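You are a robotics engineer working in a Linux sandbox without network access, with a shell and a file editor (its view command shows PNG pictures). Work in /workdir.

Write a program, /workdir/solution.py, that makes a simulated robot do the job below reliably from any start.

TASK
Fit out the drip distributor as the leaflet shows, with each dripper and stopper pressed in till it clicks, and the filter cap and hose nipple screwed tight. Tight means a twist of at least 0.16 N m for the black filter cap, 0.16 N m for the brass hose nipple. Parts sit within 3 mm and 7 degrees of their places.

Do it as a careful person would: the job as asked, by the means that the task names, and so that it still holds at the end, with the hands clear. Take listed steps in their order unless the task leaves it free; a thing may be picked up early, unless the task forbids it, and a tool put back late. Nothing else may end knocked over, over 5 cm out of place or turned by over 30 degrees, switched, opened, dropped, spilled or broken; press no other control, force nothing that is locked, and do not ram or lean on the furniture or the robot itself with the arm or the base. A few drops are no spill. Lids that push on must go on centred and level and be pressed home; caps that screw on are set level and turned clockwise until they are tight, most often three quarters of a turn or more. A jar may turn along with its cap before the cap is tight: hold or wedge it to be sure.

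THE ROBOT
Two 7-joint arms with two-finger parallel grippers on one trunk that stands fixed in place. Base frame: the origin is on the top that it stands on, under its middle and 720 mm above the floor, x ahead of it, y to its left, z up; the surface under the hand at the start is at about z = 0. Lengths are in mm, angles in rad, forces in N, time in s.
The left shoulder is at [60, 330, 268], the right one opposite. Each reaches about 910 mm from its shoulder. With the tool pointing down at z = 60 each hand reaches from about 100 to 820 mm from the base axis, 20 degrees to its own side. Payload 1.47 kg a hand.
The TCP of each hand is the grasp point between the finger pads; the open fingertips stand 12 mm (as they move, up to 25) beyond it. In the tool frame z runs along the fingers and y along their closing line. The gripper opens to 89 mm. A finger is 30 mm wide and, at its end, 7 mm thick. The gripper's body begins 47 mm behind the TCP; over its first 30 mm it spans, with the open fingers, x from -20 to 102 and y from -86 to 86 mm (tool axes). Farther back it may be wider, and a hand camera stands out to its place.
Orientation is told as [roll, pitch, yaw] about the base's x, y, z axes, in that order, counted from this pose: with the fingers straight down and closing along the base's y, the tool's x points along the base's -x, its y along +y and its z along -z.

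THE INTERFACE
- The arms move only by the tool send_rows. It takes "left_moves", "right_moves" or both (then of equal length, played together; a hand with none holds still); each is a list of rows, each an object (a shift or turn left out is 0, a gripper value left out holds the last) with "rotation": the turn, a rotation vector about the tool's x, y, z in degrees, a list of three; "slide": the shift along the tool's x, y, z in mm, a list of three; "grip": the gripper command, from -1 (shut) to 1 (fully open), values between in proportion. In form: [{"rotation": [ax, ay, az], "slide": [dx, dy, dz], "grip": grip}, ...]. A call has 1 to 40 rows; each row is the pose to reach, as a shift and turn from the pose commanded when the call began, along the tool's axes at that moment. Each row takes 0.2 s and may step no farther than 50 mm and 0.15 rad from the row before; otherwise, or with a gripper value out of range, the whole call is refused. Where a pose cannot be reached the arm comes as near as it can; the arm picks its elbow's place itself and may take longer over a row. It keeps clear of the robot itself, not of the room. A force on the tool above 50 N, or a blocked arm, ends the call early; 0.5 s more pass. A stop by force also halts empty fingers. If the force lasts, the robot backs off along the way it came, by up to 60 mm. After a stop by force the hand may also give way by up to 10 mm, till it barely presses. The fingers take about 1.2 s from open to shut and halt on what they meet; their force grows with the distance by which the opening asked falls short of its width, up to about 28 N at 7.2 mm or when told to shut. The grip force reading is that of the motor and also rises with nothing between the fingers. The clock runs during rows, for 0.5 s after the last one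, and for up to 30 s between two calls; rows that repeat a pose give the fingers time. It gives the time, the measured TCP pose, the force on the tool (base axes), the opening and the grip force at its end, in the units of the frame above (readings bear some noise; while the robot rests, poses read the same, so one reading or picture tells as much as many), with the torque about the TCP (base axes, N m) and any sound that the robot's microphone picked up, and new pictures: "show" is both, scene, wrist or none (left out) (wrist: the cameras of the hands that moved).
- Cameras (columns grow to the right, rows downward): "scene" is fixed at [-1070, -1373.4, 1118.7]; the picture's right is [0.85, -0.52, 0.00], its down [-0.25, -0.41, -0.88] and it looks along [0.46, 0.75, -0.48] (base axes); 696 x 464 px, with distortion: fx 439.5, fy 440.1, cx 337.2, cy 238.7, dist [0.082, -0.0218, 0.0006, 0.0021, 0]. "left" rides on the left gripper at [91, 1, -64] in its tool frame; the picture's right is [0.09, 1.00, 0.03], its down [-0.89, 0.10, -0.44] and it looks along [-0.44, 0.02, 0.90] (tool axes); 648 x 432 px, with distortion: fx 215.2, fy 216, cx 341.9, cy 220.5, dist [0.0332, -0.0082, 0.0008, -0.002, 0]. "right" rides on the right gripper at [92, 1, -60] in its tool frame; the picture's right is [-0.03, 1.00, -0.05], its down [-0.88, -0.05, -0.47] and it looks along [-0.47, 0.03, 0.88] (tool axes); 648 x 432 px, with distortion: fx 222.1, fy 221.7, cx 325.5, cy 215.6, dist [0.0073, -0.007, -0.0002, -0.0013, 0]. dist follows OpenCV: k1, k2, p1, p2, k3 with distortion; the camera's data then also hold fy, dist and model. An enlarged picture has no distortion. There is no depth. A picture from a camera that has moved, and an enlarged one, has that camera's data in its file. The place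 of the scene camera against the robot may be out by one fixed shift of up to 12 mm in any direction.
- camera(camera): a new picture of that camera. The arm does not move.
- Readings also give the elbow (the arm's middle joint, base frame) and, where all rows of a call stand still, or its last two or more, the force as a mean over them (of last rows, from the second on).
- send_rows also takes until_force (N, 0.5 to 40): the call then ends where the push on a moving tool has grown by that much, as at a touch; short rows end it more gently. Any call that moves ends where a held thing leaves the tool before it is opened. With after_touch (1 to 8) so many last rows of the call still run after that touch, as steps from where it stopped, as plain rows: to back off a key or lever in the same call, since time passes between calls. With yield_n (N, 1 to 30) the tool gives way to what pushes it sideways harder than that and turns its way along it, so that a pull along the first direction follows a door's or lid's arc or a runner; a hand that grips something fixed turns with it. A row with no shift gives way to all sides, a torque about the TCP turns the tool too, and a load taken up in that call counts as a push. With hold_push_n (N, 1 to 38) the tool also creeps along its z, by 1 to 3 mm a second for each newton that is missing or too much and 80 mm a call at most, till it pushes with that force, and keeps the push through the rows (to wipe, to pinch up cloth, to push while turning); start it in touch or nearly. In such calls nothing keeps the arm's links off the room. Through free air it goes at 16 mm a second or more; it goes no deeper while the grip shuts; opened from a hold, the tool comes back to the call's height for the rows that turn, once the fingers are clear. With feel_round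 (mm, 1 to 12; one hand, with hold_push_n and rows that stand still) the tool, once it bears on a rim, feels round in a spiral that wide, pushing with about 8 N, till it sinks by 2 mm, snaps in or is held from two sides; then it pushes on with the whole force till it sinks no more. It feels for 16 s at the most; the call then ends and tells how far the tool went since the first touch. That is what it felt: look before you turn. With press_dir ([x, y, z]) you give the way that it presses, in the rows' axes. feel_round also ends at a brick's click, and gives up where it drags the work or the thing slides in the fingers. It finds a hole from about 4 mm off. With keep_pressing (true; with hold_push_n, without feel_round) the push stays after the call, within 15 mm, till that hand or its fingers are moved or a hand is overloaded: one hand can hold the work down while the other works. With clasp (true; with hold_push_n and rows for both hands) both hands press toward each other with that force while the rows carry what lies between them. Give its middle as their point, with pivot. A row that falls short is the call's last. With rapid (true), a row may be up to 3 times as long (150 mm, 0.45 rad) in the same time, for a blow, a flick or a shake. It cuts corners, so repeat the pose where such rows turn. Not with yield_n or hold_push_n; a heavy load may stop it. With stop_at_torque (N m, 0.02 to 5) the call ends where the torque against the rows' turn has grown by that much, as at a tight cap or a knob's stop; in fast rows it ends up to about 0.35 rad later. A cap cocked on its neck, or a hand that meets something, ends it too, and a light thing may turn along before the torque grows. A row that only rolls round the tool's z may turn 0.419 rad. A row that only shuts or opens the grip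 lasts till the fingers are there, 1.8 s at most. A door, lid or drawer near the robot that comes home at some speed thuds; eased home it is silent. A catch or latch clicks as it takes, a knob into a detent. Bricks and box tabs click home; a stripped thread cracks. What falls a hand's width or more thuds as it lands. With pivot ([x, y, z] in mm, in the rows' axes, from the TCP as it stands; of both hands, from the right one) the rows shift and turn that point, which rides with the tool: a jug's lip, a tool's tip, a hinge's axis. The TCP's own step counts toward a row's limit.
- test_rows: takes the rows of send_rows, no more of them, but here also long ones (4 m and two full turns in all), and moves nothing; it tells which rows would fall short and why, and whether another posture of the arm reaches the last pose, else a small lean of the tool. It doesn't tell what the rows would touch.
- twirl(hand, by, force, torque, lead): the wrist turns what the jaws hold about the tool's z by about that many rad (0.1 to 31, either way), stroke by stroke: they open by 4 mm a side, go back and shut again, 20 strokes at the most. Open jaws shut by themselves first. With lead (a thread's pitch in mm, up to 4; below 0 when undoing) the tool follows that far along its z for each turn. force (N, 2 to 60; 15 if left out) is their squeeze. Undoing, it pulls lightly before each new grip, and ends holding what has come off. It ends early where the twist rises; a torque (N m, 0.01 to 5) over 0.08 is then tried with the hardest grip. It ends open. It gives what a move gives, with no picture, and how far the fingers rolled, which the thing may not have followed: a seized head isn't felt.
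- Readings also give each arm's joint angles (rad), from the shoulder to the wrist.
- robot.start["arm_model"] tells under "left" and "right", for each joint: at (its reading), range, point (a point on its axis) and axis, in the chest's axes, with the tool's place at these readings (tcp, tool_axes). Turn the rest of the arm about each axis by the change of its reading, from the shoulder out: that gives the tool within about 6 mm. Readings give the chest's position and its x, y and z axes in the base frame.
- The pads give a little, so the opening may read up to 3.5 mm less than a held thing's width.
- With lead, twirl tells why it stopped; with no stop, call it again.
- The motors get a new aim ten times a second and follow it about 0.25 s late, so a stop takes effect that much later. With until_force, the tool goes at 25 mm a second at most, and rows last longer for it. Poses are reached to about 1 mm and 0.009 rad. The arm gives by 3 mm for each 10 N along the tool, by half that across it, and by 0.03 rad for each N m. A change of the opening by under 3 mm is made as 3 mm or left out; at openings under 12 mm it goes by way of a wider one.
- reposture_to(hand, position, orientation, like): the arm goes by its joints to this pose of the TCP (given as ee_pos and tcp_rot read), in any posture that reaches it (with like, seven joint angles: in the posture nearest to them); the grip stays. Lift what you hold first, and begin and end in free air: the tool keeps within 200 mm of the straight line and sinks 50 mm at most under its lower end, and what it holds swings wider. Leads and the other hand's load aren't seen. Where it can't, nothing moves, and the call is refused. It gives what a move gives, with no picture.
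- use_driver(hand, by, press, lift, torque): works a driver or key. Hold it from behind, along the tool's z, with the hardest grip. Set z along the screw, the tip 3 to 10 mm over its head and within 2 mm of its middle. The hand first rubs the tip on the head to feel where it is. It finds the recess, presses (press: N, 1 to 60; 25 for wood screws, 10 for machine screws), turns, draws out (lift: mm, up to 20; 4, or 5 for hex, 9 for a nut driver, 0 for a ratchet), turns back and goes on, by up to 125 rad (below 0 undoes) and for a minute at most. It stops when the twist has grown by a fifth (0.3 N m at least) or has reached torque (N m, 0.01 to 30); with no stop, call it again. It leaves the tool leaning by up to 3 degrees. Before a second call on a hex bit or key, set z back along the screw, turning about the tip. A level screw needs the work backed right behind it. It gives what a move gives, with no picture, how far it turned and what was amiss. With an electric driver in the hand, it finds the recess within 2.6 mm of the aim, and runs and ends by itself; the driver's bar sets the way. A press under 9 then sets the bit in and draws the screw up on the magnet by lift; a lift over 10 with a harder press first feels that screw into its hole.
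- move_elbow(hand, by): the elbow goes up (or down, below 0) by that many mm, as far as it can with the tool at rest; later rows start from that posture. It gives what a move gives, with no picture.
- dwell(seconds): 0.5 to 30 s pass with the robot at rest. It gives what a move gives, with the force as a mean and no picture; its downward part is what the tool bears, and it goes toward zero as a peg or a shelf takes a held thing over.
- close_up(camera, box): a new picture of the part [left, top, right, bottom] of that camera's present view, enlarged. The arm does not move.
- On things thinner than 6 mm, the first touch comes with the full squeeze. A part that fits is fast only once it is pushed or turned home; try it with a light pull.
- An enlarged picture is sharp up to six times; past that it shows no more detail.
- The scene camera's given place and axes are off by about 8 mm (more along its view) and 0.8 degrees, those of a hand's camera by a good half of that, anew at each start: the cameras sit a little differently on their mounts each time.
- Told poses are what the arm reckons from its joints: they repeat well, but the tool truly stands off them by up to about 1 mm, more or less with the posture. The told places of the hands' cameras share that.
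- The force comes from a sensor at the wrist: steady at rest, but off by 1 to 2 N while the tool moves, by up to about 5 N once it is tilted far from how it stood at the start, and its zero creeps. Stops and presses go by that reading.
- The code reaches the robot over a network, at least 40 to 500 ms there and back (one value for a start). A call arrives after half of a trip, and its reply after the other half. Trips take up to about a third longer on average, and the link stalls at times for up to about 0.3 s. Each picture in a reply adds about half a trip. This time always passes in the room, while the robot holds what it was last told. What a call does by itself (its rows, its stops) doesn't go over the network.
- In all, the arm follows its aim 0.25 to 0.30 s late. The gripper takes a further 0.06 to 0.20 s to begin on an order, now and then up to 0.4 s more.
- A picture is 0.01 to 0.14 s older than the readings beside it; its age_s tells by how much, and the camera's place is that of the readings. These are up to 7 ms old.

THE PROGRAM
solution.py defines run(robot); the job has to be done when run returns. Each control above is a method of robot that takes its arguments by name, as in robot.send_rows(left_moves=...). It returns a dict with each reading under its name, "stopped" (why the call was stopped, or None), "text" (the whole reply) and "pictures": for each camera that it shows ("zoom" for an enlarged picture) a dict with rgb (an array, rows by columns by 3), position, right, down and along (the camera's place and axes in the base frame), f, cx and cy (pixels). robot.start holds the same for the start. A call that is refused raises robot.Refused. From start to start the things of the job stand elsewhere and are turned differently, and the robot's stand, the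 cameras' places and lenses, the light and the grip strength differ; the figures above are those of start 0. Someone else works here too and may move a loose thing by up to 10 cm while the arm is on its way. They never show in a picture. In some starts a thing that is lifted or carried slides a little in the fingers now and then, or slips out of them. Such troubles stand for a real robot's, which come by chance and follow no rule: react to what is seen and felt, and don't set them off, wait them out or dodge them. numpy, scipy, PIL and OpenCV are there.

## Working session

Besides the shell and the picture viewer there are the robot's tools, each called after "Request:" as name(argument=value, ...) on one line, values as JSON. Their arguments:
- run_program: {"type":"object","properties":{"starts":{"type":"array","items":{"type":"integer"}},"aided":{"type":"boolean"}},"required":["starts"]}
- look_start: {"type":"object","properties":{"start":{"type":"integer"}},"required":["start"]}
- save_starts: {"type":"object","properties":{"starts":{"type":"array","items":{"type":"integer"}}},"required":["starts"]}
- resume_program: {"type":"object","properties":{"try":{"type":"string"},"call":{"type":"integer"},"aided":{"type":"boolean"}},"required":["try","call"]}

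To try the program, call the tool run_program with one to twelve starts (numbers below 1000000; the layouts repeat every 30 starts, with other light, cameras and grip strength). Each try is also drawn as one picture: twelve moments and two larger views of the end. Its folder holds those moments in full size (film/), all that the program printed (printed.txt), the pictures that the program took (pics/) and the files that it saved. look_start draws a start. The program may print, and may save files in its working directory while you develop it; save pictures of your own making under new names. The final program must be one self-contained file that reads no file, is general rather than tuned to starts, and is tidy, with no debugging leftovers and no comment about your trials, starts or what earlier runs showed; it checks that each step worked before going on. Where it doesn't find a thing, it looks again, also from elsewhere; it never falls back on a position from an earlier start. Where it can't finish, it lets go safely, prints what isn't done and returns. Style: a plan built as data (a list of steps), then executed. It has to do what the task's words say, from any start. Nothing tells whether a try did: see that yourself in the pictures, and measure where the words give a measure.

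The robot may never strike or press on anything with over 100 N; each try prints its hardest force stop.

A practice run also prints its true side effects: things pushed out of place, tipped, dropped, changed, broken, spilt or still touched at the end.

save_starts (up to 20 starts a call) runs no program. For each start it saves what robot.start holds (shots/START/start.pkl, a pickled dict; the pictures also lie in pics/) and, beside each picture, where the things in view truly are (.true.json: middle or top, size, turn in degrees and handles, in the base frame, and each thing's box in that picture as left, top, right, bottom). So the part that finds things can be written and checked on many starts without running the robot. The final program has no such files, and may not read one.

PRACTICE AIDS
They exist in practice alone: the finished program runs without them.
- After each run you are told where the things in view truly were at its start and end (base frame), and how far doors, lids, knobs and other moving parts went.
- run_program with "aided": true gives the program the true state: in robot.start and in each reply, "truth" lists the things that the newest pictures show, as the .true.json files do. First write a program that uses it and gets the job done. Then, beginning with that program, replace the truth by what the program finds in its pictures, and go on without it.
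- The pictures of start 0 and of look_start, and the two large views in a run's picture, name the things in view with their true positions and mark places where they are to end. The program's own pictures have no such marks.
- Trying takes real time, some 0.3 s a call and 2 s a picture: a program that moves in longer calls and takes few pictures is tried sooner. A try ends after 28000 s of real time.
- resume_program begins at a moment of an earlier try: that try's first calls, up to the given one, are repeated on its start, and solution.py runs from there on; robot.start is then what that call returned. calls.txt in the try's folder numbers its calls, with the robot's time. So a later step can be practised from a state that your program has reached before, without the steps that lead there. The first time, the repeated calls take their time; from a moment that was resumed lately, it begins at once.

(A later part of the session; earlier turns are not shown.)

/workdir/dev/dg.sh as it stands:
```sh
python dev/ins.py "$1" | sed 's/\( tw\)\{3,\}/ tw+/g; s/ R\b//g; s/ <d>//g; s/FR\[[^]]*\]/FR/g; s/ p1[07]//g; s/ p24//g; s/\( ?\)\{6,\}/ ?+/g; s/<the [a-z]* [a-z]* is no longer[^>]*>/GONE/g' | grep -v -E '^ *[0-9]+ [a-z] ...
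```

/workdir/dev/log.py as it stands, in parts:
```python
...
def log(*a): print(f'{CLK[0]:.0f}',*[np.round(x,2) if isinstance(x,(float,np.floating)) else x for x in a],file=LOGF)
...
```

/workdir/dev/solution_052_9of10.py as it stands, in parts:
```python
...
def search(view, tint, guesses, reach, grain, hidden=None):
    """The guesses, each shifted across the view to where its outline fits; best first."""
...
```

```bash
cd /workdir && sh dev/dg.sh '054*' 420 | grep -v -E '^ *[0-9]+ (END|[a-z]+ [a-z]+ (\? )*(\|[lr] [rs]-?[0-9]+ (skew-?[0-9]+ )?(laid )?)*\|[lr] d-?[0-9]+ t[0-9.]+ (FR )?(snap|H[-0-9.]+ p15( p22)?( p28)? snap p[0-9]+)$)'; sed -n '/STEP filter cap/,$p' runs/054_start234/log.txt | cut -c1-170 | head -70
```

```text
054_start227
 105 hose nipple ? ? |l r105 laid |l d-45 t11. tw+ H0.59
 780 red dripper |r s-20 ? ? |r r60 laid |l d-30 t11.5 snap FR
 1061 blue dripper ? |r r-90 <the fingers met something on their way t> |r r-90 skew-55 laid |r r-90 laid |l d-30 t7.3 H2.89 p15 p22 snap p28
 1413 white stopper |r r90 skew55 laid |l d-30 t11. snap FR
054_start228
 775 red dripper |r s-20 ? |r s20 |l r-120 laid |r d-30 t12.8 FR snap
 1088 blue dripper |l r90 laid |r d50 <the right hand fell short> snap
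 1346 green dripper |r r-90 laid |r d50 snap
054_start229
 829 red dripper |l r110 skew-35 laid |r d-30 B t9.9 <the red dripper did not go into its seat> t4.8 snap
 1182 green dripper |r s40 ? |r s40 |l r50 skew-35 laid |l d-30 t5. snap
 1382 white stopper |r r-105 laid |l d-30 <the fingers missed the white stopper> |l r90 GONE |l r-90 skew55 GONE |l s0 |l r-90 <the fingers missed the white stopper> |l r90 skew55 <the fingers missed the white stopper> ? ? |l d-30 t4.9 snap
054_start230
 113 hose nipple ? ? |l r75 laid |l d-30 t12.7 FR tw+ H0.31
 932 red dripper |r r90 laid |l d-30 STOP <the left arm was stopped: stopped (left > ? |l d-30 t13.3 snap FR
054_start231
 696 red dripper |r r-90 laid |r d-45 t17.5 snap FR
 861 blue dripper |r s40 ? |r r90 <the fingers met something on their way t> |r r-75 laid |l d-30 t7.1 snap
054_start232
 693 red dripper |r d-30 t13. FR B B B B B B B B B B B B B B B H2.99 p15 p22 snap p28
 839 red dripper |r d57 t10.3 FR <the red dripper is not in its port> ? |r d65 t12.5 FR snap
 1392 white stopper |r r-90 laid |l d-37 t6.8 B <the right hand fell short> H4.35 p15 p22 snap p28
 1577 white stopper <the right hand fell short> |r d-37 t4.8 snap
054_start234
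 430 filter cap |l d-37 GONE ? |l d-30 t14.6 FR <the left hand fell short> ?+
054_start236
 386 mesh filter |l d-15 H0.41
 464 filter cap |l d-15 STOP <the left arm was stopped: stopped (left > ? |l d65 t11.2 STOP tw+ H-0.7
 1080 blue dripper |r r-135 laid |r d-37 t14. FR H1.86 snap p15
 1442 white stopper |r r90 skew-55 STOP <the right arm was stopped: stopped (righ> ? |r d-37 t4.8 snap
 1544 white stopper ? ? |r r-120 laid |l r-120 laid |r r-120 laid |l r180 laid |r r180 laid |r r180 laid |r r180 laid |r r180 laid |r r180 laid |r r180 laid |r r180 laid |r r180 laid |r r180 laid |r r180 laid |r r180 laid |r r180 STOP laid |r d-45 t12.9 FR snap
054_start238
 416 filter cap |r d-45 t20.6 FR tw+ H-0.98 t7.5 FR tw+ H-0.78
 1035 red dripper |r d-30 B |r r120 laid |l d-30 t9.9 <the red dripper did not go into its seat> t5.8 snap
054_start239
 668 red dripper |r r90 skew72 laid |l d65 GONE ? |l r-90 laid |l d65 t14. FR snap
 1380 white stopper |r r-120 laid |l d-37 STOP <the left hand was stopped: stopped in ro> ? |l r-90 skew55 laid |r d-45 t13.6 FR snap
430 STEP filter cap at the well
447 identify filter cap [ 84. 442.  12.] [ 81.5 443.1   8. ] h-2 e90 m0.95 #15
447  choose left 3.71 direct phi-37 skew0 play16
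458   hover [-2.8 18.  -0. ] [-0.  0.  0.] m0.65 s0.01 #16
458 TROUBLE the filter cap is no longer where it was
473 identify filter cap [ 81.5 443.1   8. ] None #17
481 identify filter cap [ 90. 520.  12.] [ 88.6 524.5   8. ] h0 e90 m0.80 #18
481  choose left 1.84 direct phi-30 skew0 play16
490   hover [-0.2 -0.9  0. ] [-0. -0.  0.] m0.65 s0.48 #19
497   took -0.93
497   hand [ 0.1  0.5 -0.2] [-0.3  0.3  0.2] m0.63 s0.35 #20
501   hand [-0.3  0.3 -0.4] [-0.2  0.   0.1] m0.56 s0.11 #21
501   seat [0.4 0.7 1. ] #22
508   touch 4 [ 0.3 -0.  14.6]
525   push 9 {'feel_round': 4} [209.4 479.8  84.9] [-0.1  1.7  5.6] [0.6, -0.5, 0.1]
539 TROUBLE the left hand fell short
550 identify filter cap [205.7 474.8  55.4] None #23
566 identify filter cap [ 264. -118.   12.] None #24
575 identify filter cap [ 228. -268.   12.] None #25
583 identify filter cap [ 278. -122.   12.] None #26
598 identify filter cap [144. 302.  12.] None #27
605 identify filter cap [364. 250.  12.] None #28
612 identify filter cap [388. 244.  12.] None #29
619 identify filter cap [354.  58.  12.] None #30
627 identify filter cap [386. 220.  12.] None #31
644 identify filter cap [ 288. -102.   12.] None #32
688 identify filter cap [150. 298.  12.] None #33
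695 identify filter cap [362. 258.  12.] None #34
705 identify filter cap [ -4. 258.  12.] None #35
713 identify filter cap [ 14. 254.  12.] None #36
720 identify filter cap [-130.  458.   12.] None #37
727 identify filter cap [-28. 386.  12.] None #38
736 identify filter cap [194. 294.  46.] None #39
736 TROUBLE reposture_to was refused: it found no way there; nothing moved
740 TROUBLE reposture_to was refused: it found no way there; nothing moved
741 TROUBLE reposture_to was refused: it found no way there; nothing moved
742 TROUBLE reposture_to was refused: it found no way there; nothing moved
749 identify filter cap [-14. 292.  46.] None #40
768 identify filter cap [ 256. -112.   12.] None #41
783 identify filter cap [342.  20.  12.] None #42
837 identify filter cap [  0. 406.  12.] None #43
851 identify filter cap [158. 804.  12.] None #44
862 identify filter cap [122. 404.  12.] None #45
872 identify filter cap [596. 240.  12.] None #46
880 identify filter cap [402. 244.  12.] None #47
886 identify filter cap [354.  58.  12.] None #48
894 identify filter cap [382. 240.  12.] None #49
902 identify filter cap [152. 274.  12.] None #50
909 identify filter cap [208. 350.  46.] None #51
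917 identify filter cap [248. 276.  46.] None #52
965 identify filter cap [ 282. -108.   12.] None #53
975 identify filter cap [ 214. -284.   12.] None #54
987 identify filter cap [ 216. -298.   12.] None #55
996 identify filter cap [ 272. -144.   12.] None #56
1006 identify filter cap [ 228. -272.   12.] None #57
1019 identify filter cap [ -2. 396.  12.] None #58
1034 identify filter cap [ 276. -126.   12.] None #59
1052 identify filter cap [  0. 268.  12.] None #60
1074 identify filter cap [ 138. -284.   12.] None #61
1086 identify filter cap [ 140. -258.   12.] None #62
1104 TROUBLE reposture_to was refused: it found no way there; nothing moved
1106 TROUBLE reposture_to was refused: it found no way there; nothing moved
1107 TROUBLE reposture_to was refused: it found no way there; nothing moved
1107 TROUBLE reposture_to was refused: it found no way there; nothing moved
1109 TROUBLE reposture_to was refused: it found no way there; nothing moved
1147 identify filter cap [-132.  516.   12.] None #63
1154 identify filter cap [-26. 396.  12.] None #64
1162 identify filter cap [164. 340.  46.] None #65
1170 identify filter cap [136. 290.  12.] None #66
1178 identify filter cap [366. 260.  12.] None #67
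```

```bash
cd /workdir && sed -n 1,351p src/50_arm.py
```

```text
# ---------------------------------------------------------------- moving an arm

class Arm:
    """One arm with its hand and camera; `readings` are shared with the other arm."""

    def __init__(self, robot, side, readings, room):
        self.robot, self.side, self.readings, self.room = robot, side, readings, room
        self.chain = Chain(robot.start, side)
        self.mount = Mount()
        self.lens = View(robot.start["pictures"][side], self.mount)
        self.mount.told = np.linalg.inv(self.tool) @ self.lens.told
        self.other = None
        self.rest = self.posture
        self.base = self.chain.points[0] * [1, 1, 0]
        self.outward = np.sign(self.base[1])
        self.load = np.zeros((0, 4))
        self.heard = ""
        self.barred = []  # tool poses that the robot would not take
        self.random = np.random.default_rng(1)

    def read(self, name):
        return np.array(self.readings[f"{self.side}_{name}"], float)

    @property
    def tool(self):
        rotation = Rotation.from_euler("xyz", self.read("tcp_rot")).as_matrix()
        return pose(rotation @ attitude(180), self.read("ee_pos"))

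    @property
    def posture(self):
        return self.read("joint angles")

    @property
    def opening(self):
        return float(self.read("width"))

    @property
    def clicked(self):
        """Whether something has snapped in, and has not popped out again since."""
        return max(self.heard.rfind("snap"), self.heard.rfind("click")) > self.heard.rfind("pop")

    @property
    def camera(self):
        """The camera's pose in tool axes."""
        return self.mount.told @ self.mount.correction

    def call(self, control, **arguments):
        try:
            reply = getattr(self.robot, control)(**arguments)
        except self.robot.Refused as refusal:
            raise Trouble(f"{control} was refused: {refusal}") from refusal
        self.readings.update(reply)
        self.heard += str(reply.get("heard", ""))
        return reply

    # pictures

    def _view(self, picture):
        upper, fore, _ = self.balls(self.posture)
        in_the_way = [self.neighbours(), self.chain.column, upper[0], fore[0], self.room.fitted]
        return View(picture, self.mount, self.opening, np.vstack(in_the_way))

    def settled(self):
        self.call("dwell", seconds=0.5)
        return self

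    def look(self):
        return self._view(self.call("camera", camera=self.side)["pictures"][self.side])

    def close_up(self, point, span):
        """An enlarged picture that shows about `span` mm from top to bottom round a point."""
        self.lens.told = self.tool @ self.mount.told
        share = np.clip(span * self.lens.pixels_per_mm(point) / self.lens.size[1], 1 / 6, 0.9)
        half = self.lens.size * share / 2
        middle = np.clip(self.lens.project(point), half, self.lens.size - half)
        box = [int(round(v)) for v in (*(middle - half), *(middle + half))]
        return self._view(self.call("close_up", camera=self.side, box=box)["pictures"]["zoom"])

    # straight moves

    def send(self, rows, **options):
        return self.call("send_rows", **{f"{self.side}_moves": rows}, **options)

    def rows_to(self, target, step):
        way = np.linalg.inv(self.tool) @ target
        slide, spin = way[:3, 3], Rotation.from_matrix(way[:3, :3]).as_rotvec(degrees=True)
        count = int(np.clip(np.ceil(max(norm(slide) / step, norm(spin) / 7)), 1, 40))
        return [{"slide": (slide * t).tolist(), "rotation": (spin * t).tolist()}
                for t in np.arange(1, count + 1) / count]

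    def reaches(self, target):
        """Whether the robot knows a posture for a tool pose that it holds to be clear of itself."""
        rows = {f"{self.side}_moves": self.rows_to(target, 50)[-1:]}
        return "no clear posture" not in self.call("test_rows", **rows)["text"]

    def move(self, target, step=25.0, within=2.0, at_worst=5.0):
        """A straight move through free air, made up for if it ends too far from its target."""
        for _ in range(3):
            stopped = self.send(self.rows_to(target, step))["stopped"]
            off = norm(self.tool[:3, 3] - target[:3, 3])
            if stopped or off < within:
                break
        if stopped and "near the" not in stopped:
            raise Trouble(f"the {self.side} hand was stopped: {stopped}")
        if stopped or off > at_worst:
            raise NoWay(f"the {self.side} hand fell short")

    def rise(self, by):
        self.move(shifted(self.tool, UP * by), 10, at_worst=5 + by / 4)

    def feel(self, target, force, step=4.0):
        """A straight move that ends at a touch; tells whether there was one."""
        return bool(self.send(self.rows_to(target, step), until_force=force)["stopped"])

    def push_down(self, force, rows, aside=np.zeros(3), **options):
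        axes = self.tool[:3, :3]
        row = {"slide": (aside @ axes).tolist()}
        self.send([row] * rows, hold_push_n=force, press_dir=(-UP @ axes).tolist(), **options)

    def push_for_click(self, forces):
        """Bear down with growing force until there is a click.

        The arm also gives sideways under load, so each push steps aside to undo the side force."""
        aside = np.zeros(3)
        for force in forces:
            if not self.clicked:
                self.push_down(force, 8, aside)
                aside[:2] = np.clip(0.25 * self.read("contact_force")[:2], -2.5, 2.5)

    def wriggle_down(self, force, axis_point):
        """Bear down and twist to and fro about an upright axis, until the tool sinks no more."""
        for _ in range(8):
            before = self.tool
            down = -before[2, :3]
            self.send([{"rotation": (down * angle).tolist()} for angle in (8, 0, -8, 0) * 3],
                      hold_push_n=force, press_dir=down.tolist(),
                      pivot=to_local(before, axis_point).tolist())
            if before[2, 3] - self.tool[2, 3] < 1:
                break

    def roll(self, angle, step, advance=0.0, **options):
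        """Turn about the tool's z by so many degrees, in steps; tells why that was stopped."""
        count = int(abs(angle) / step) + 1
        return self.send([{"rotation": [0, 0, angle * t], "slide": [0, 0, advance * t]}
                          for t in np.arange(1, count + 1) / count], **options)["stopped"] or ""

    def grip(self, opening):
        return self.send([{"grip": float(np.clip(2 * opening / FULL_OPENING - 1, -1, 1))}])

    # moves by the joints

    def balls(self, postures, opening=None):
        hand = hand_balls(self.opening if opening is None else opening, self.camera[:3, 3])
        return self.chain.balls(postures, np.vstack([hand, self.load]))

    def neighbours(self, parked=False, margin=0.0):
        """Balls round the mast and the other arm, as it stands or once it is parked."""
        other = self.other.balls(self.other.rest if parked else self.other.posture)
        other = np.vstack([self.other.chain.column] + [balls[0] for balls in other])
        return np.vstack([MAST, other + [0, 0, 0, margin]])

    def clearance(self, postures, opening=None, with_hand=True, parked=False):
        """The least gap to the robot itself and to the room, for each posture."""
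        upper, fore, hand = self.balls(postures, opening)
        outer = np.concatenate([fore[:, 5:], hand], axis=1)
        whole = np.concatenate([upper, fore, hand], axis=1)
        over_the_table = whole if with_hand else np.concatenate([upper, fore], axis=1)
        return np.min([ball_gap(whole, self.neighbours(parked, 35)) - 5,
                       ball_gap(outer, self.chain.column), ball_gap(outer, upper[:, :5]) + 10,
                       self.room.ball_gap(over_the_table)], axis=0)

    def free_stroke(self):
        """Where a roll of the hand about its z may begin from here, and how long it may be."""
        angles, sense = np.arange(-120, 121, 10), self.chain.axes[6] @ self.chain.tool[:3, 2]
        postures = self.posture + sense * np.radians(angles)[:, None] * np.eye(7)[6]
        tools = np.array([rolled(self.tool, angle) for angle in angles])
        bulk = box_points(hand_boxes(self.opening, self.camera[:3, 3])[3:], 15, 1)
        gaps = np.min([self.clearance(postures, with_hand=False), 60 * self.chain.slack(postures),
                       self.room.headroom(self.room.margined, tools, bulk)], axis=0)
        for length in (120, 60, 40):
            least = {first: gaps[(angles >= first) & (angles <= first + length)].min()
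                     for first in range(-length, 1, 10)}
            gap, _, first = max((min(40, gap), -abs(first + length / 2), first)
                                for first, gap in least.items())
            if gap > 4:
                return first, length
        raise NoWay(f"the {self.side} hand has no room to roll")

    def postures_for(self, tools, margin=10.0, **options):
        """Clear postures for a list of tool poses, with the index of the pose of each."""
        if not len(tools):
            return np.zeros((0, 7)), np.zeros(0, int)
        postures, index = self.chain.solve(np.array(tools))
        clear = self.clearance(postures, **options) > margin if len(index) else []
        return postures[clear], index[clear]

    def effort(self, postures):
        """The cost of going to each of some postures; a part is best carried low and not far."""
        cost = 0.15 * np.abs(postures - self.posture).max(axis=1)
        if len(self.load):
            track = np.array([self.chain.forward(between)[0][:, :3, 3]
                              for between in np.linspace(self.posture, postures, 9)])
            cost += norm(np.diff(track, axis=0)).sum(axis=0) / 250 + np.ptp(track[..., 2], 0) / 150
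        return cost

    def _passable(self, start, end, margin):
        count = int(np.abs(end - start) @ [25, 25, 15, 20, 10, 10, 4]) + 3
        postures = np.linspace(start, end, count)
        return all(self.clearance(part).min() >= margin for part in (postures[1::5], postures))

    def _shortened(self, way, margin):
        kept = [0]
        while kept[-1] < len(way) - 1:
            here = kept[-1]
            kept.append(next(i for i in range(len(way) - 1, here, -1)
                             if i == here + 1 or self._passable(way[here], way[i], margin)))
        return [way[i] for i in kept]

    def _way_out(self, posture):
        """Postures that lead from a tight place into the open, with ever more room."""
        way, gaps = [posture], [self.clearance(posture)[0]]
        while gaps[-1] < 60 and len(way) < 25:
            steps = way[-1] + 0.1 * unit(self.random.normal(size=(150, 7)))
            steps = np.clip(steps, self.chain.low + 0.1, self.chain.high - 0.1)
            room = self.clearance(steps)
            if room.max() < gaps[-1] + 0.2:
                break
            way.append(steps[room.argmax()])
            gaps.append(room.max())
        return way[:-1:3] + way[-1:]

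    def _raised(self, posture):
        tool = self.chain.forward(posture)[0][0]
        tools = np.array([shifted(tool, UP * rise) for rise in (0, 50, 120, 240)])
        postures, good = self.chain.follow(tools, np.tile(posture, (len(tools), 1)))
        return [posture] + list(postures[1:][good[1:]])

    def _explore(self, start, goal, margin):
        """A way found by growing two random trees toward each other."""
        trees = [[[end] + [above] * (above is not end) for above in self._raised(end)
                  if above is end or self._passable(end, above, margin)] for end in (start, goal)]
        low = np.maximum(np.minimum(start, goal) - 0.9, self.chain.low + 0.1)
        high = np.minimum(np.maximum(start, goal) + 0.9, self.chain.high - 0.1)
        for attempt in range(1000):
            tree, other = trees[attempt % 2], trees[1 - attempt % 2]
            aim = self.random.uniform(low, high)
            if attempt % 6 < 4:  # mostly aim at postures that carry the wrist high
                aim[1:4] = self.random.uniform([-1.1, -0.2, 1.2], [0.0, 0.2, 2.4])
            branch = min(tree, key=lambda way: norm(way[-1] - aim))
            stride = self.random.uniform(0.4, 2.0)
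            tip = branch[-1] + (aim - branch[-1]) * min(1.0, stride / norm(aim - branch[-1]))
            if self._passable(branch[-1], tip, margin):
                tree.append(branch + [tip])
                rest = min(other, key=lambda way: norm(way[-1] - tip))
                if self._passable(tip, rest[-1], margin):
                    way = tree[-1] + rest[::-1]
                    return way[::-1] if attempt % 2 else way
        raise NoWay(f"no free way for the {self.side} arm")

    def _way(self, start, goal, margin):
        """Postures to pass, in straight lines of the joints, from a start to a goal."""
        margin = min(margin, self.clearance(np.array([start, goal])).min() - 2)
        pairs = itertools.product(enumerate(self._raised(start)), enumerate(self._raised(goal)))
        for (_, first), (_, last) in sorted(pairs, key=lambda pair: pair[0][0] + pair[1][0]):
            way = [start, first, last, goal]
            if all(self._passable(way[i], way[i + 1], margin) for i in (1, 0, 2)):
                return self._shortened(way, margin)
        return self._shortened(self._explore(start, goal, margin), margin)

    def _wide_way(self, start, goal, margin):
        out, back = self._way_out(start), self._way_out(goal)[::-1]
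        return out[:-1] + self._way(out[-1], back[0], margin) + back[1:]

    def _hop(self, start, end):
        """One move by the joints; in halves where the tool would swing wide or it is refused."""
        tools = self.chain.forward(np.linspace(start, end, 15))[0]
        track = tools[:, :3, 3]
        swing = norm(track - np.linspace(track[0], track[-1], 15)).max()
        if swing < 130 and track[:, 2].min() > min(track[0, 2], track[-1, 2]) - 25:
            angles = Rotation.from_matrix(tools[-1, :3, :3] @ attitude(180)).as_euler("xyz")
            try:
                reply = self.call("reposture_to", hand=self.side, position=track[-1].tolist(),
                                  orientation=angles.tolist(), like=end.tolist())
            except Trouble:
                if np.abs(end - start).max() < 0.3:
                    return self.move(tools[-1], 15)
            else:
                if reply["stopped"]:
                    raise Trouble(f"the {self.side} arm was stopped: {reply['stopped']}")
                return None
        self._hop(start, (start + end) / 2)
        return self._hop((start + end) / 2, end)

    def travel(self, goal):
        """Go to a posture; where the robot balks at the short way, by a wider one."""
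        attempts = [(self._way, 14)] + [(self._wide_way, margin) for margin in (35, 20, 8)]
        while np.abs(goal - self.posture).max() > 0.02:
            planner, margin = attempts.pop(0)
            try:
                way = planner(self.posture, goal, margin)
                for start, end in zip(way, way[1:]):
                    self._hop(start, end)
                return
            except NoWay:
                if not attempts:
                    raise

    def travel_to_any(self, tools):
        """Go to one of several tool poses: the earlier in the list and the handier, the better."""
        postures, index = self.postures_for(tools, 16)
        if not len(index):
            raise NoWay(f"the {self.side} arm has no clear posture there")
        way = np.abs(postures - self.posture).max(axis=1)
        cost = index / 2 + self.chain.strain(postures) + way / 2
        self.travel(postures[cost.argmin()])

    def looking(self, eye, heading, slant=0.0):
        """The tool pose that puts the camera at `eye`, looking down but for a slant."""
        along = self.camera[:3, 2]
        rotation = attitude(heading, np.degrees(np.arctan2(-along[0], along[2])) - slant)
        return pose(rotation, eye - rotation @ self.camera[:3, 3])

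    def viewpoint(self, point, eye, earlier=()):
        """The cost and the posture for an open view of a point, from as near to `eye` as may be."""
        best = np.inf, None
        for aside, rise in ((0, 0), (0, 80), (60, 0), (60, 120), (130, 40), (130, 180), (220, 120)):
            detour = aside / 50 + rise / 100
            eyes = [eye + UP * rise + aside * direction(heading)
                    for heading in range(0, 360, 45 if aside else 360)]
            eyes = [new for new in eyes
                    if all(norm(unit(new - point) - unit(old - point)) > 0.25 for old in earlier)]
            if detour + 0.8 > best[0] or not eyes:
                continue
            tools = np.array([self.looking(e, heading, slant) for e in eyes
                              for heading in range(0, 360, 30) for slant in (0, 20)])
            seen_at = unit((np.linalg.inv(tools @ self.camera) @ [*point, 1])[:, :3])
            tools = tools[(seen_at[:, 2] > 0.78) & (seen_at[:, 1] < 0.36)]
            postures, index = self.postures_for(tools, 14, opening=FULL_OPENING, parked=True)
            if len(index):
                upper, fore, hand = self.balls(postures, FULL_OPENING)
                ray = np.linspace((tools[index] @ self.camera)[:, :, 3], [*point, 22], 12, axis=1)
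                fixed = np.vstack([self.neighbours(parked=True), self.chain.column])
                own = np.concatenate([upper, fore, hand[:, :10]], axis=1)
                gap = np.minimum(ball_gap(ray[:, 2:], own), ball_gap(ray[:, :-1], fixed))
                cost = (detour + self.chain.strain(postures) + np.maximum(0, -gap) / 3
                        + 0.7 * np.abs(postures - self.posture).max(axis=1))
                if cost.min() < best[0]:
                    best = cost.min(), postures[cost.argmin()]
        return best
```

```bash
cd /workdir && awk '$2>=524 && $2<=542' runs/054_start234/calls.txt | cut -c1-120; awk '$1>=1544 && $1<=1800' runs/054_start236/log.txt | cut -c1-130 | grep -v -E "took|touch 3"; awk '$1>=2250 && $1<=2340' runs/054_start236/log.txt | cut -c1-190
```

```text
346 525.4 s send_rows
347 526.5 s dwell
348 528.0 s send_rows
349 529.8 s send_rows
350 530.7 s send_rows
351 531.8 s send_rows
352 531.8 s test_rows
353 532.0 s test_rows
354 536.0 s reposture_to
355 536.9 s send_rows
356 537.7 s send_rows
357 538.6 s send_rows
1544   check [-0.7 -0.4 -0.9] [ 0.1 -0.1 -0. ] m0.73 s0.24 #86
1544 STEP white stopper at the back port 3
1565 identify white stopper [346.   54.    6.9] None #87
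1577 identify white stopper [474.   78.    6.9] None #88
1594 identify white stopper [ 366.  -610.     6.9] [ 369.8 -599.4   18.4] h-9 e-89 m1.00 #89
1594  choose right 11.03 rough phi-120 skew0 play16
1603   hover [ 0.6 -0.3 -0. ] [ 0. -0.  0.] m1.00 s0.94 #90
1610   hand [-0.5  0.4 -0.5] [0.  0.5 0.1] m0.86 s0.35 #91
1610 TROUBLE reposture_to was refused: it found no way there; nothing moved
1628   laid
1642 identify white stopper [ 404.  -432.     2.9] [ 403.  -410.8   -0.2] h1 e-90 m1.00 #92
1642  choose left 12.48 rough phi-120 skew0 play16
1660   hover [-1.3 -1.5  0. ] [0. 0. 0.] m0.99 s0.80 #93
1668   hand [ 0.2 -0.2  0.3] [-0.1 -0.4 -0.1] m0.88 s0.33 #94
1672 TROUBLE reposture_to was refused: it found no way there; nothing moved
1688   laid
1709 identify white stopper [ 404.  -360.     2.9] [ 406.5 -379.1   -0.2] h-4 e-90 m0.98 #95
1709  choose right 16.46 rough phi-120 skew0 play16
1718   hover [0.6 0.3 0. ] [ 0. -0.  0.] m1.00 s0.97 #96
1725   hand [0.1 0.7 0.2] [-0.   0.5 -0.1] m0.91 s0.40 #97
1745   laid
1758 identify white stopper [ 392.  -264.     2.9] [ 393.8 -245.9   -0.2] h1 e-90 m0.97 #98
1758  choose left 21.3 rough phi180 skew-0 play16
1775   hover [-0.9 -1.3  0. ] [-0. -0. -0.] m1.00 s0.55 #99
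1782   hand [-0.3  0.1 -0.5] [-0.1 -0.9  0. ] m0.80 s-0.16 #100
1797   laid
2261   touch 3 [0.1 0.1 4. ]
2264   laid
2276 identify white stopper [ 416.  -216.    -0.2] [ 416.5 -215.9   -0.2] h1 e-90 m0.94 #134
2276  choose right 3467.58 rough phi180 skew0 play16
2283   hover [-0.5 -0.1  0. ] [0. 0. 0.] m0.99 s0.60 #135
2290   took -0.16
2290   hand [0.  0.6 0.1] [0.  1.7 0. ] m0.81 s0.10 #136
2300   STOP send_rows stopped in row 6 (right hand): the held thing left the tool; the commanded pose is now the measured one [0.3 1.  1.1]
2300   touch 3 [ 1.9  0.  18.6]
2304   laid
2316 identify white stopper [ 416.  -216.    -0.2] [ 423.8 -210.5    2.9] h-105 e0 m1.00 #137
2316  choose right 5.27 direct phi-45 skew0 play16
2323   hover [-0.1 -0.2  0. ] [0.  0.  0.1] m1.00 s0.82 #138
2330   took -0.16
2330   hand [-0.2  0.8 -0.7] [ 0.1 -0.1 -0.1] m0.98 s0.21 #139
2337   hand [0.4 0.1 0.5] [ 0.  -1.4 -0. ] m0.75 s-0.64 #140
2337   seat [0.4 0.2 1.3] #141
```

```bash
cd /workdir && awk '$1>=1594 && $1<=1800' runs/054_start236/log.txt | cut -c1-130 | grep -E "took|touch 3|HEARD|laid"; grep -h -E "identify white.* e-(8[0-9]|90) " -A9 runs/0{4,5}*/log.txt | grep -E "identify|choose" | cut -c1-110 | awk '/identify/{print $1,$(NF-1); next}{print "   ",$5,$6,$7}' | tr '\n' ' ' | cut -c1-1800; python - <<'E'
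import cv2,numpy as np,glob
ims=[cv2.resize(cv2.imread(glob.glob(f'/workdir/runs/054_start236/d{n:03d}_*')[0]),(400,267)) for n in (89,90,91,92,93,94)]
cv2.imwrite('/workdir/view/a.jpg',np.vstack([np.hstack(ims[:3]),np.hstack(ims[3:])]))
E
```

```text
1610   took -0.16
1625   touch 3 [-0.2 -0.1 13.4]
1628   laid
1668   took -0.16
1685   touch 3 [ 0.3 -0.6 12.6]
1688   laid
1725   took -0.16
1742   touch 3 [-0.2 -0.1 12.4]
1745   laid
1782   took -0.16
1794   touch 3 [ 0.2 -0.1  3.3]
1797   laid
3435 m1.00     rough phi150 skew-0 3462 None 3473 m1.00     rough phi150 skew0 3545 m0.99     rough phi150 skew-0 3595 m1.00     rough phi150 skew0 3644 m0.99     rough phi150 skew0 3693 m0.99     rough phi150 skew0 3743 m1.00     rough phi150 skew-0 3793 m0.99     rough phi150 skew-0 3844 m0.99     rough phi150 skew0 3894 m0.98     rough phi150 skew-0 3944 m1.00     rough phi150 skew0 3994 m0.98     rough phi150 skew-0 4044 m0.98     rough phi150 skew-0 4095 m1.00     rough phi150 skew-0 4146 m0.99     rough phi150 skew-0 4197 m0.98     rough phi150 skew0 4246 m1.00     rough phi150 skew-0 4296 m1.00     rough phi150 skew0 4346 m1.00     rough phi150 skew-0 1348 m0.99     rough phi-120 skew0 1404 m0.99     direct phi-30 skew-0 1278 m1.00     rough phi-120 skew0 1327 m0.98     rough phi90 skew-0 1594 m1.00     rough phi-120 skew0 1642 m1.00     rough phi-120 skew0 1709 m0.98     rough phi-120 skew0 1758 m0.97     rough phi180 skew-0 1816 m0.95     rough phi180 skew0 1858 m0.94     rough phi180 skew0 1899 m0.94     rough phi180 skew0 1941 m0.93     rough phi180 skew0 1983 m0.94     rough phi180 skew-0 2026 m0.94     rough phi180 skew0 2067 m0.95     rough phi180 skew-0 2108 m0.96     rough phi180 skew-0 2150 m0.96     rough phi180 skew0 2190 m0.93     rough phi180 skew0 2233 m0.95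     rough phi180 skew-0 2276 m0.94     rough phi180 skew0 2316 m1.00     direct phi-45 skew0 
```

View /workdir/view/a.jpg

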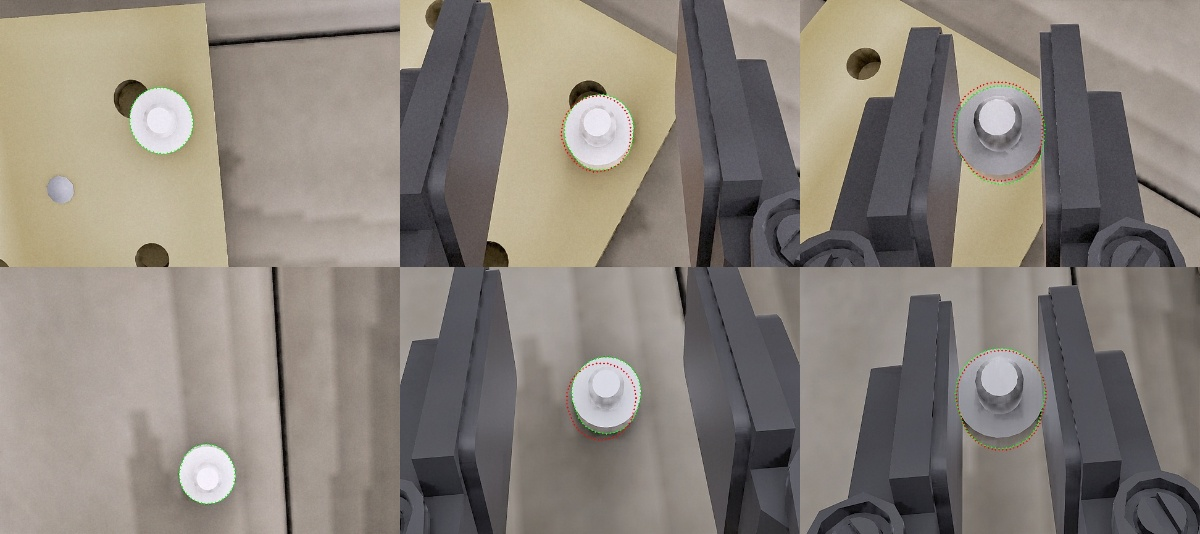

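```bash
cd /workdir && awk '$1>=1382 && $1<=1640' runs/054_start229/log.txt | cut -c1-120 | head -44; for r in 053_start213 053_start215 054_start228 054_start232; do echo == $r; grep -B3 -A2 "fell short" runs/$r/log.txt | cut -c1-90; done; cat dev/x9.py
```

```text
1382   check [-2.7  1.  -0. ] [ 0.3  0.  -0.2] m0.80 s0.49 #73
1382 STEP white stopper at the front port 2
1394 identify white stopper [416.  116.    9.3] [416.  116.6   5.3] h12 e0 m0.97 #74
1394  choose right 8.28 rough phi-105 skew0 play10
1410   hover [ 1.8 -0.7  0.1] [0.  0.  0.1] m0.92 s0.80 #75
1416   took -0.02
1416   hand [-0.1 -0.2 -0.2] [-0.  -0.5 -0.1] m0.98 s0.93 #76
1420 TROUBLE reposture_to was refused: it found no way there; nothing moved
1424 TROUBLE reposture_to was refused: it found no way there; nothing moved
1436   touch 3 [-0.1 -0.   3.6]
1439   laid
1460 identify white stopper [416.  348.    5.3] [418.2 347.1   5.3] h90 e0 m1.00 #77
1460  choose left 6.13 direct phi-30 skew0 play16
1467   hover [ 0.8 -0.8  0. ] [0. 0. 0.] m0.99 s0.90 #78
1474 TROUBLE the fingers missed the white stopper
1487 identify white stopper [418.2 347.1   5.3] [420.6 350.2   5.3] h-102 e0 m0.72 #79
1487  choose left 9.09 rough phi90 skew0 play16
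1494   hover [-0.5 -0.5 -0. ] [ 0.   0.  -4.3] m0.76 s0.04 #80
1494 TROUBLE the white stopper is no longer where it was
1507 identify white stopper [420.6 350.2   5.3] [420.5 350.5   5.3] h-99 e0 m0.68 #81
1507  choose left 10.0 rough phi-90 skew55 play16
1515   hover [-0.3  0.5  0. ] [ 0.   0.  -3.5] m0.77 s-0.02 #82
1515 TROUBLE the white stopper is no longer where it was
1528 identify white stopper [420.5 350.5   5.3] [420.3 348.4   5.3] h-101 e0 m0.75 #83
1528  choose left 2.2 shove phi0 skew0 [-28.3  20.6   0. ] 144 [441.9 332.7  25.8]
1570 identify white stopper [392.  369.    5.3] [380.  365.2   5.3] h-92 e0 m0.69 #84
1570  choose left 8.86 rough phi-90 skew-0 play16
1576   hover [-1.2  2.2  0. ] [ 0.   0.  -0.1] m0.77 s0.13 #85
1583 TROUBLE the fingers missed the white stopper
1596 identify white stopper [380.  365.2   5.3] [379.5 365.3   5.3] h-90 e0 m0.68 #86
1596  choose left 10.24 rough phi90 skew55 play16
1604   hover [ 2.  -0.3  0. ] [ 0.   0.  -1.6] m0.76 s0.15 #87
1611 TROUBLE the fingers missed the white stopper
1625 identify white stopper [379.5 365.3   5.3] None #88
1633 identify white stopper [420.3 348.4   5.3] None #89
1640 identify white stopper [414.  442.    9.3] [413.5 443.4   5.3] h96 e0 m0.99 #90
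1640  choose left 5.83 direct phi-30 skew0 play16
== 053_start213
1241 TROUBLE reposture_to was refused: it found no way there; nothing moved
1243 TROUBLE reposture_to was refused: it found no way there; nothing moved
1244 TROUBLE reposture_to was refused: it found no way there; nothing moved
1247 TROUBLE the right hand fell short
1253   hand [1.5 0.3 1.7] [-0.1  0.3  0.1] m0.81 s0.16 #65
1253   seat [-0.5 -0.2  1.2] #66
--
1521 TROUBLE reposture_to was refused: it found no way there; nothing moved
1521 TROUBLE reposture_to was refused: it found no way there; nothing moved
1524 TROUBLE reposture_to was refused: it found no way there; nothing moved
1526 TROUBLE the right hand fell short
1531 TROUBLE reposture_to was refused: it found no way there; nothing moved
1537   over right 45 0
== 053_start215
975 TROUBLE reposture_to was refused: it found no way there; nothing moved
977 TROUBLE reposture_to was refused: it found no way there; nothing moved
979 TROUBLE reposture_to was refused: it found no way there; nothing moved
983 TROUBLE the right hand fell short
988   hand [0.5 0.9 0.2] [-0.1  1.1  0.1] m0.82 s0.23 #37
988   seat [-0.7 -0.1  1. ] #38
--
1707   push 24 {} [242.9 382.1  61.6] [-2.9 -4.4 23.8] {}
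1714   check [-2.4 -0.1 -0.8] [ 0.5  0.1 -0.3] m0.82 s0.60 #77
1714 TROUBLE reposture_to was refused: it found no way there; nothing moved
1719 TROUBLE the right hand fell short
1741   over left 30 0
1745   touch 3 [ 0.4 -0.2  8.6]
== 054_start228
1182 TROUBLE reposture_to was refused: it found no way there; nothing moved
1184 TROUBLE reposture_to was refused: it found no way there; nothing moved
1185 TROUBLE reposture_to was refused: it found no way there; nothing moved
1188 TROUBLE the right hand fell short
1196   hand [-0.5  0.  -0.4] [-0.1 -1.4 -0.2] m0.92 s0.53 #55
1196   seat [-0.  -0.4  1.2] #56
== 054_start232
1545 TROUBLE reposture_to was refused: it found no way there; nothing moved
1548 TROUBLE reposture_to was refused: it found no way there; nothing moved
1549 TROUBLE reposture_to was refused: it found no way there; nothing moved
1556 TROUBLE the right hand fell short
1558 TROUBLE reposture_to was refused: it found no way there; nothing moved
1562   over right -60 -12
--
1574   push 28 {} [232.6 368.   79.5] [-2.7 -8.9 28.4] {}
1577 STEP white stopper at the back port 3
1577 TROUBLE reposture_to was refused: it found no way there; nothing moved
1585 TROUBLE the right hand fell short
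1605 identify white stopper [126.  220.    1.9] [127.7 217.2  -2.1] h-72 e0 m1.00 #77
1605  choose right 6.51 direct phi-37 skew-0 play16
def run(robot):
    B=Bench(robot); B.survey(); H=Handler(B); sc=H.scale
    def tr(a,n):
        T=a.call('camera',camera='scene')['truth']; log('  TRUE',[(t['centre'],t['yaw'],t['tilt']) for t in (T['things'] if isinstance(T,dict) else T) if t['name'].endswith(n)])
    for k,seat,proud in ((NIPPLE,'inlet',10),(FILTER,'well',8),(CAP,'well',10)):
        s=SEATS[seat]; g=Body(k.pieces,pose(position=B.distributor.point([s.x,s.y,s.top])),sc); log('GOAL',g.point([0,0,(k.head+k.foot)/2]))
        H.bring(k,s,g,proud); a=H.hold.arm; tr(a,k.name); H.let_go(a.opening+9); a.rise(55); tr(a,k.name)
        if k is FILTER: continue
        w,z=(16*sc,17*sc) if k is NIPPLE else (43*sc,10*sc)
        G=Grasps(w,pose(attitude(0),UP*(z+4+fingertip(w)))[None],np.zeros(1)); S=best_stance([(a,G) for a in B.arms],g); log('screw',S.cost); a=H.approach(S); a.move(shifted(S.tool,UP*30)); a.feel(S.tool,5)
        for tq in (0.1,0.1,0.25,0.4):
            a.call('twirl',hand=a.side,by=6.0,force=20,torque=tq,lead=2.5); tr(a,k.name)
        a.grip(w+14); a.rise(55); B.room.add_solid(g)
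        Z,W=B.inspect(g.middle,80); pic(Z[1],'end',g)
```

```bash
cd /workdir && python - <<'E'
import glob,re,collections
R=collections.defaultdict(list)
for f in glob.glob('runs/04[1-9]*/log.txt')+glob.glob('runs/05*/log.txt'):
    cur=None
    for l in open(f):
        m=re.search(r'identify (\w+ \w+) .* e(-?\d+) m([\d.]+)',l)
        if m: cur=(m[1],float(m[3]))
        elif cur and ' took ' in l: R[cur[0],'ok'].append(cur[1]); cur=None
        elif cur and ('missed the' in l or 'no longer' in l): R[cur[0],'bad'].append(cur[1]); cur=None
for k in sorted(R): print(k,len(R[k]),sorted(R[k])[:12])
E
ls dev/x*.py; grep -l "robot.start\b" dev/*.py | head; cat dev/res.py | head -30
```

```text
('blue dripper', 'bad') 7 [0.94, 0.95, 0.97, 0.97, 0.97, 0.99, 0.99]
('blue dripper', 'ok') 211 [0.9, 0.93, 0.93, 0.94, 0.94, 0.95, 0.95, 0.95, 0.95, 0.95, 0.95, 0.95]
('filter cap', 'bad') 9 [0.78, 0.79, 0.8, 0.8, 0.83, 0.85, 0.87, 0.89, 0.95]
('filter cap', 'ok') 57 [0.78, 0.79, 0.8, 0.8, 0.8, 0.81, 0.81, 0.81, 0.82, 0.82, 0.83, 0.83]
('green dripper', 'ok') 101 [0.89, 0.9, 0.91, 0.92, 0.93, 0.93, 0.94, 0.94, 0.94, 0.94, 0.94, 0.95]
('hose nipple', 'bad') 15 [0.81, 0.84, 0.85, 0.85, 0.86, 0.88, 0.89, 0.89, 0.89, 0.89, 0.89, 0.93]
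('hose nipple', 'ok') 103 [0.87, 0.88, 0.88, 0.89, 0.89, 0.89, 0.89, 0.89, 0.9, 0.9, 0.9, 0.9]
('mesh filter', 'bad') 1 [1.0]
('mesh filter', 'ok') 67 [0.72, 0.81, 0.9, 0.91, 0.92, 0.93, 0.94, 0.94, 0.95, 0.95, 0.95, 0.95]
('red dripper', 'bad') 6 [0.94, 0.96, 0.98, 0.98, 0.99, 0.99]
('red dripper', 'ok') 322 [0.86, 0.92, 0.93, 0.94, 0.94, 0.94, 0.94, 0.94, 0.95, 0.95, 0.95, 0.95]
('white stopper', 'bad') 8 [0.68, 0.68, 0.69, 0.72, 1.0, 1.0, 1.0, 1.0]
('white stopper', 'ok') 267 [0.91, 0.92, 0.92, 0.92, 0.92, 0.92, 0.93, 0.93, 0.93, 0.93, 0.94, 0.94]
dev/x.py
dev/x1.py
dev/x2.py
dev/x3.py
dev/x4.py
dev/x5.py
dev/x6.py
dev/x7.py
dev/x8.py
dev/x9.py
dev/xlib.py
dev/cache.py
dev/log.py
dev/res.py
dev/solution_051.py
dev/solution_052_9of10.py
dev/t30.py
dev/tpush.py
dev/x3.py
dev/x4.py
dev/x5.py
def resumed(robot):
    robot.start['pictures']={s:robot.camera(camera=s)['pictures'][s] for s in('left','right')}
    return Bench(robot)
def truth(a,name):
    r=a.call('camera',camera=a.side)
    return [(t['centre'],t['yaw'],t['tilt']) for t in r.get('truth',[]) if name in t['name']]
```

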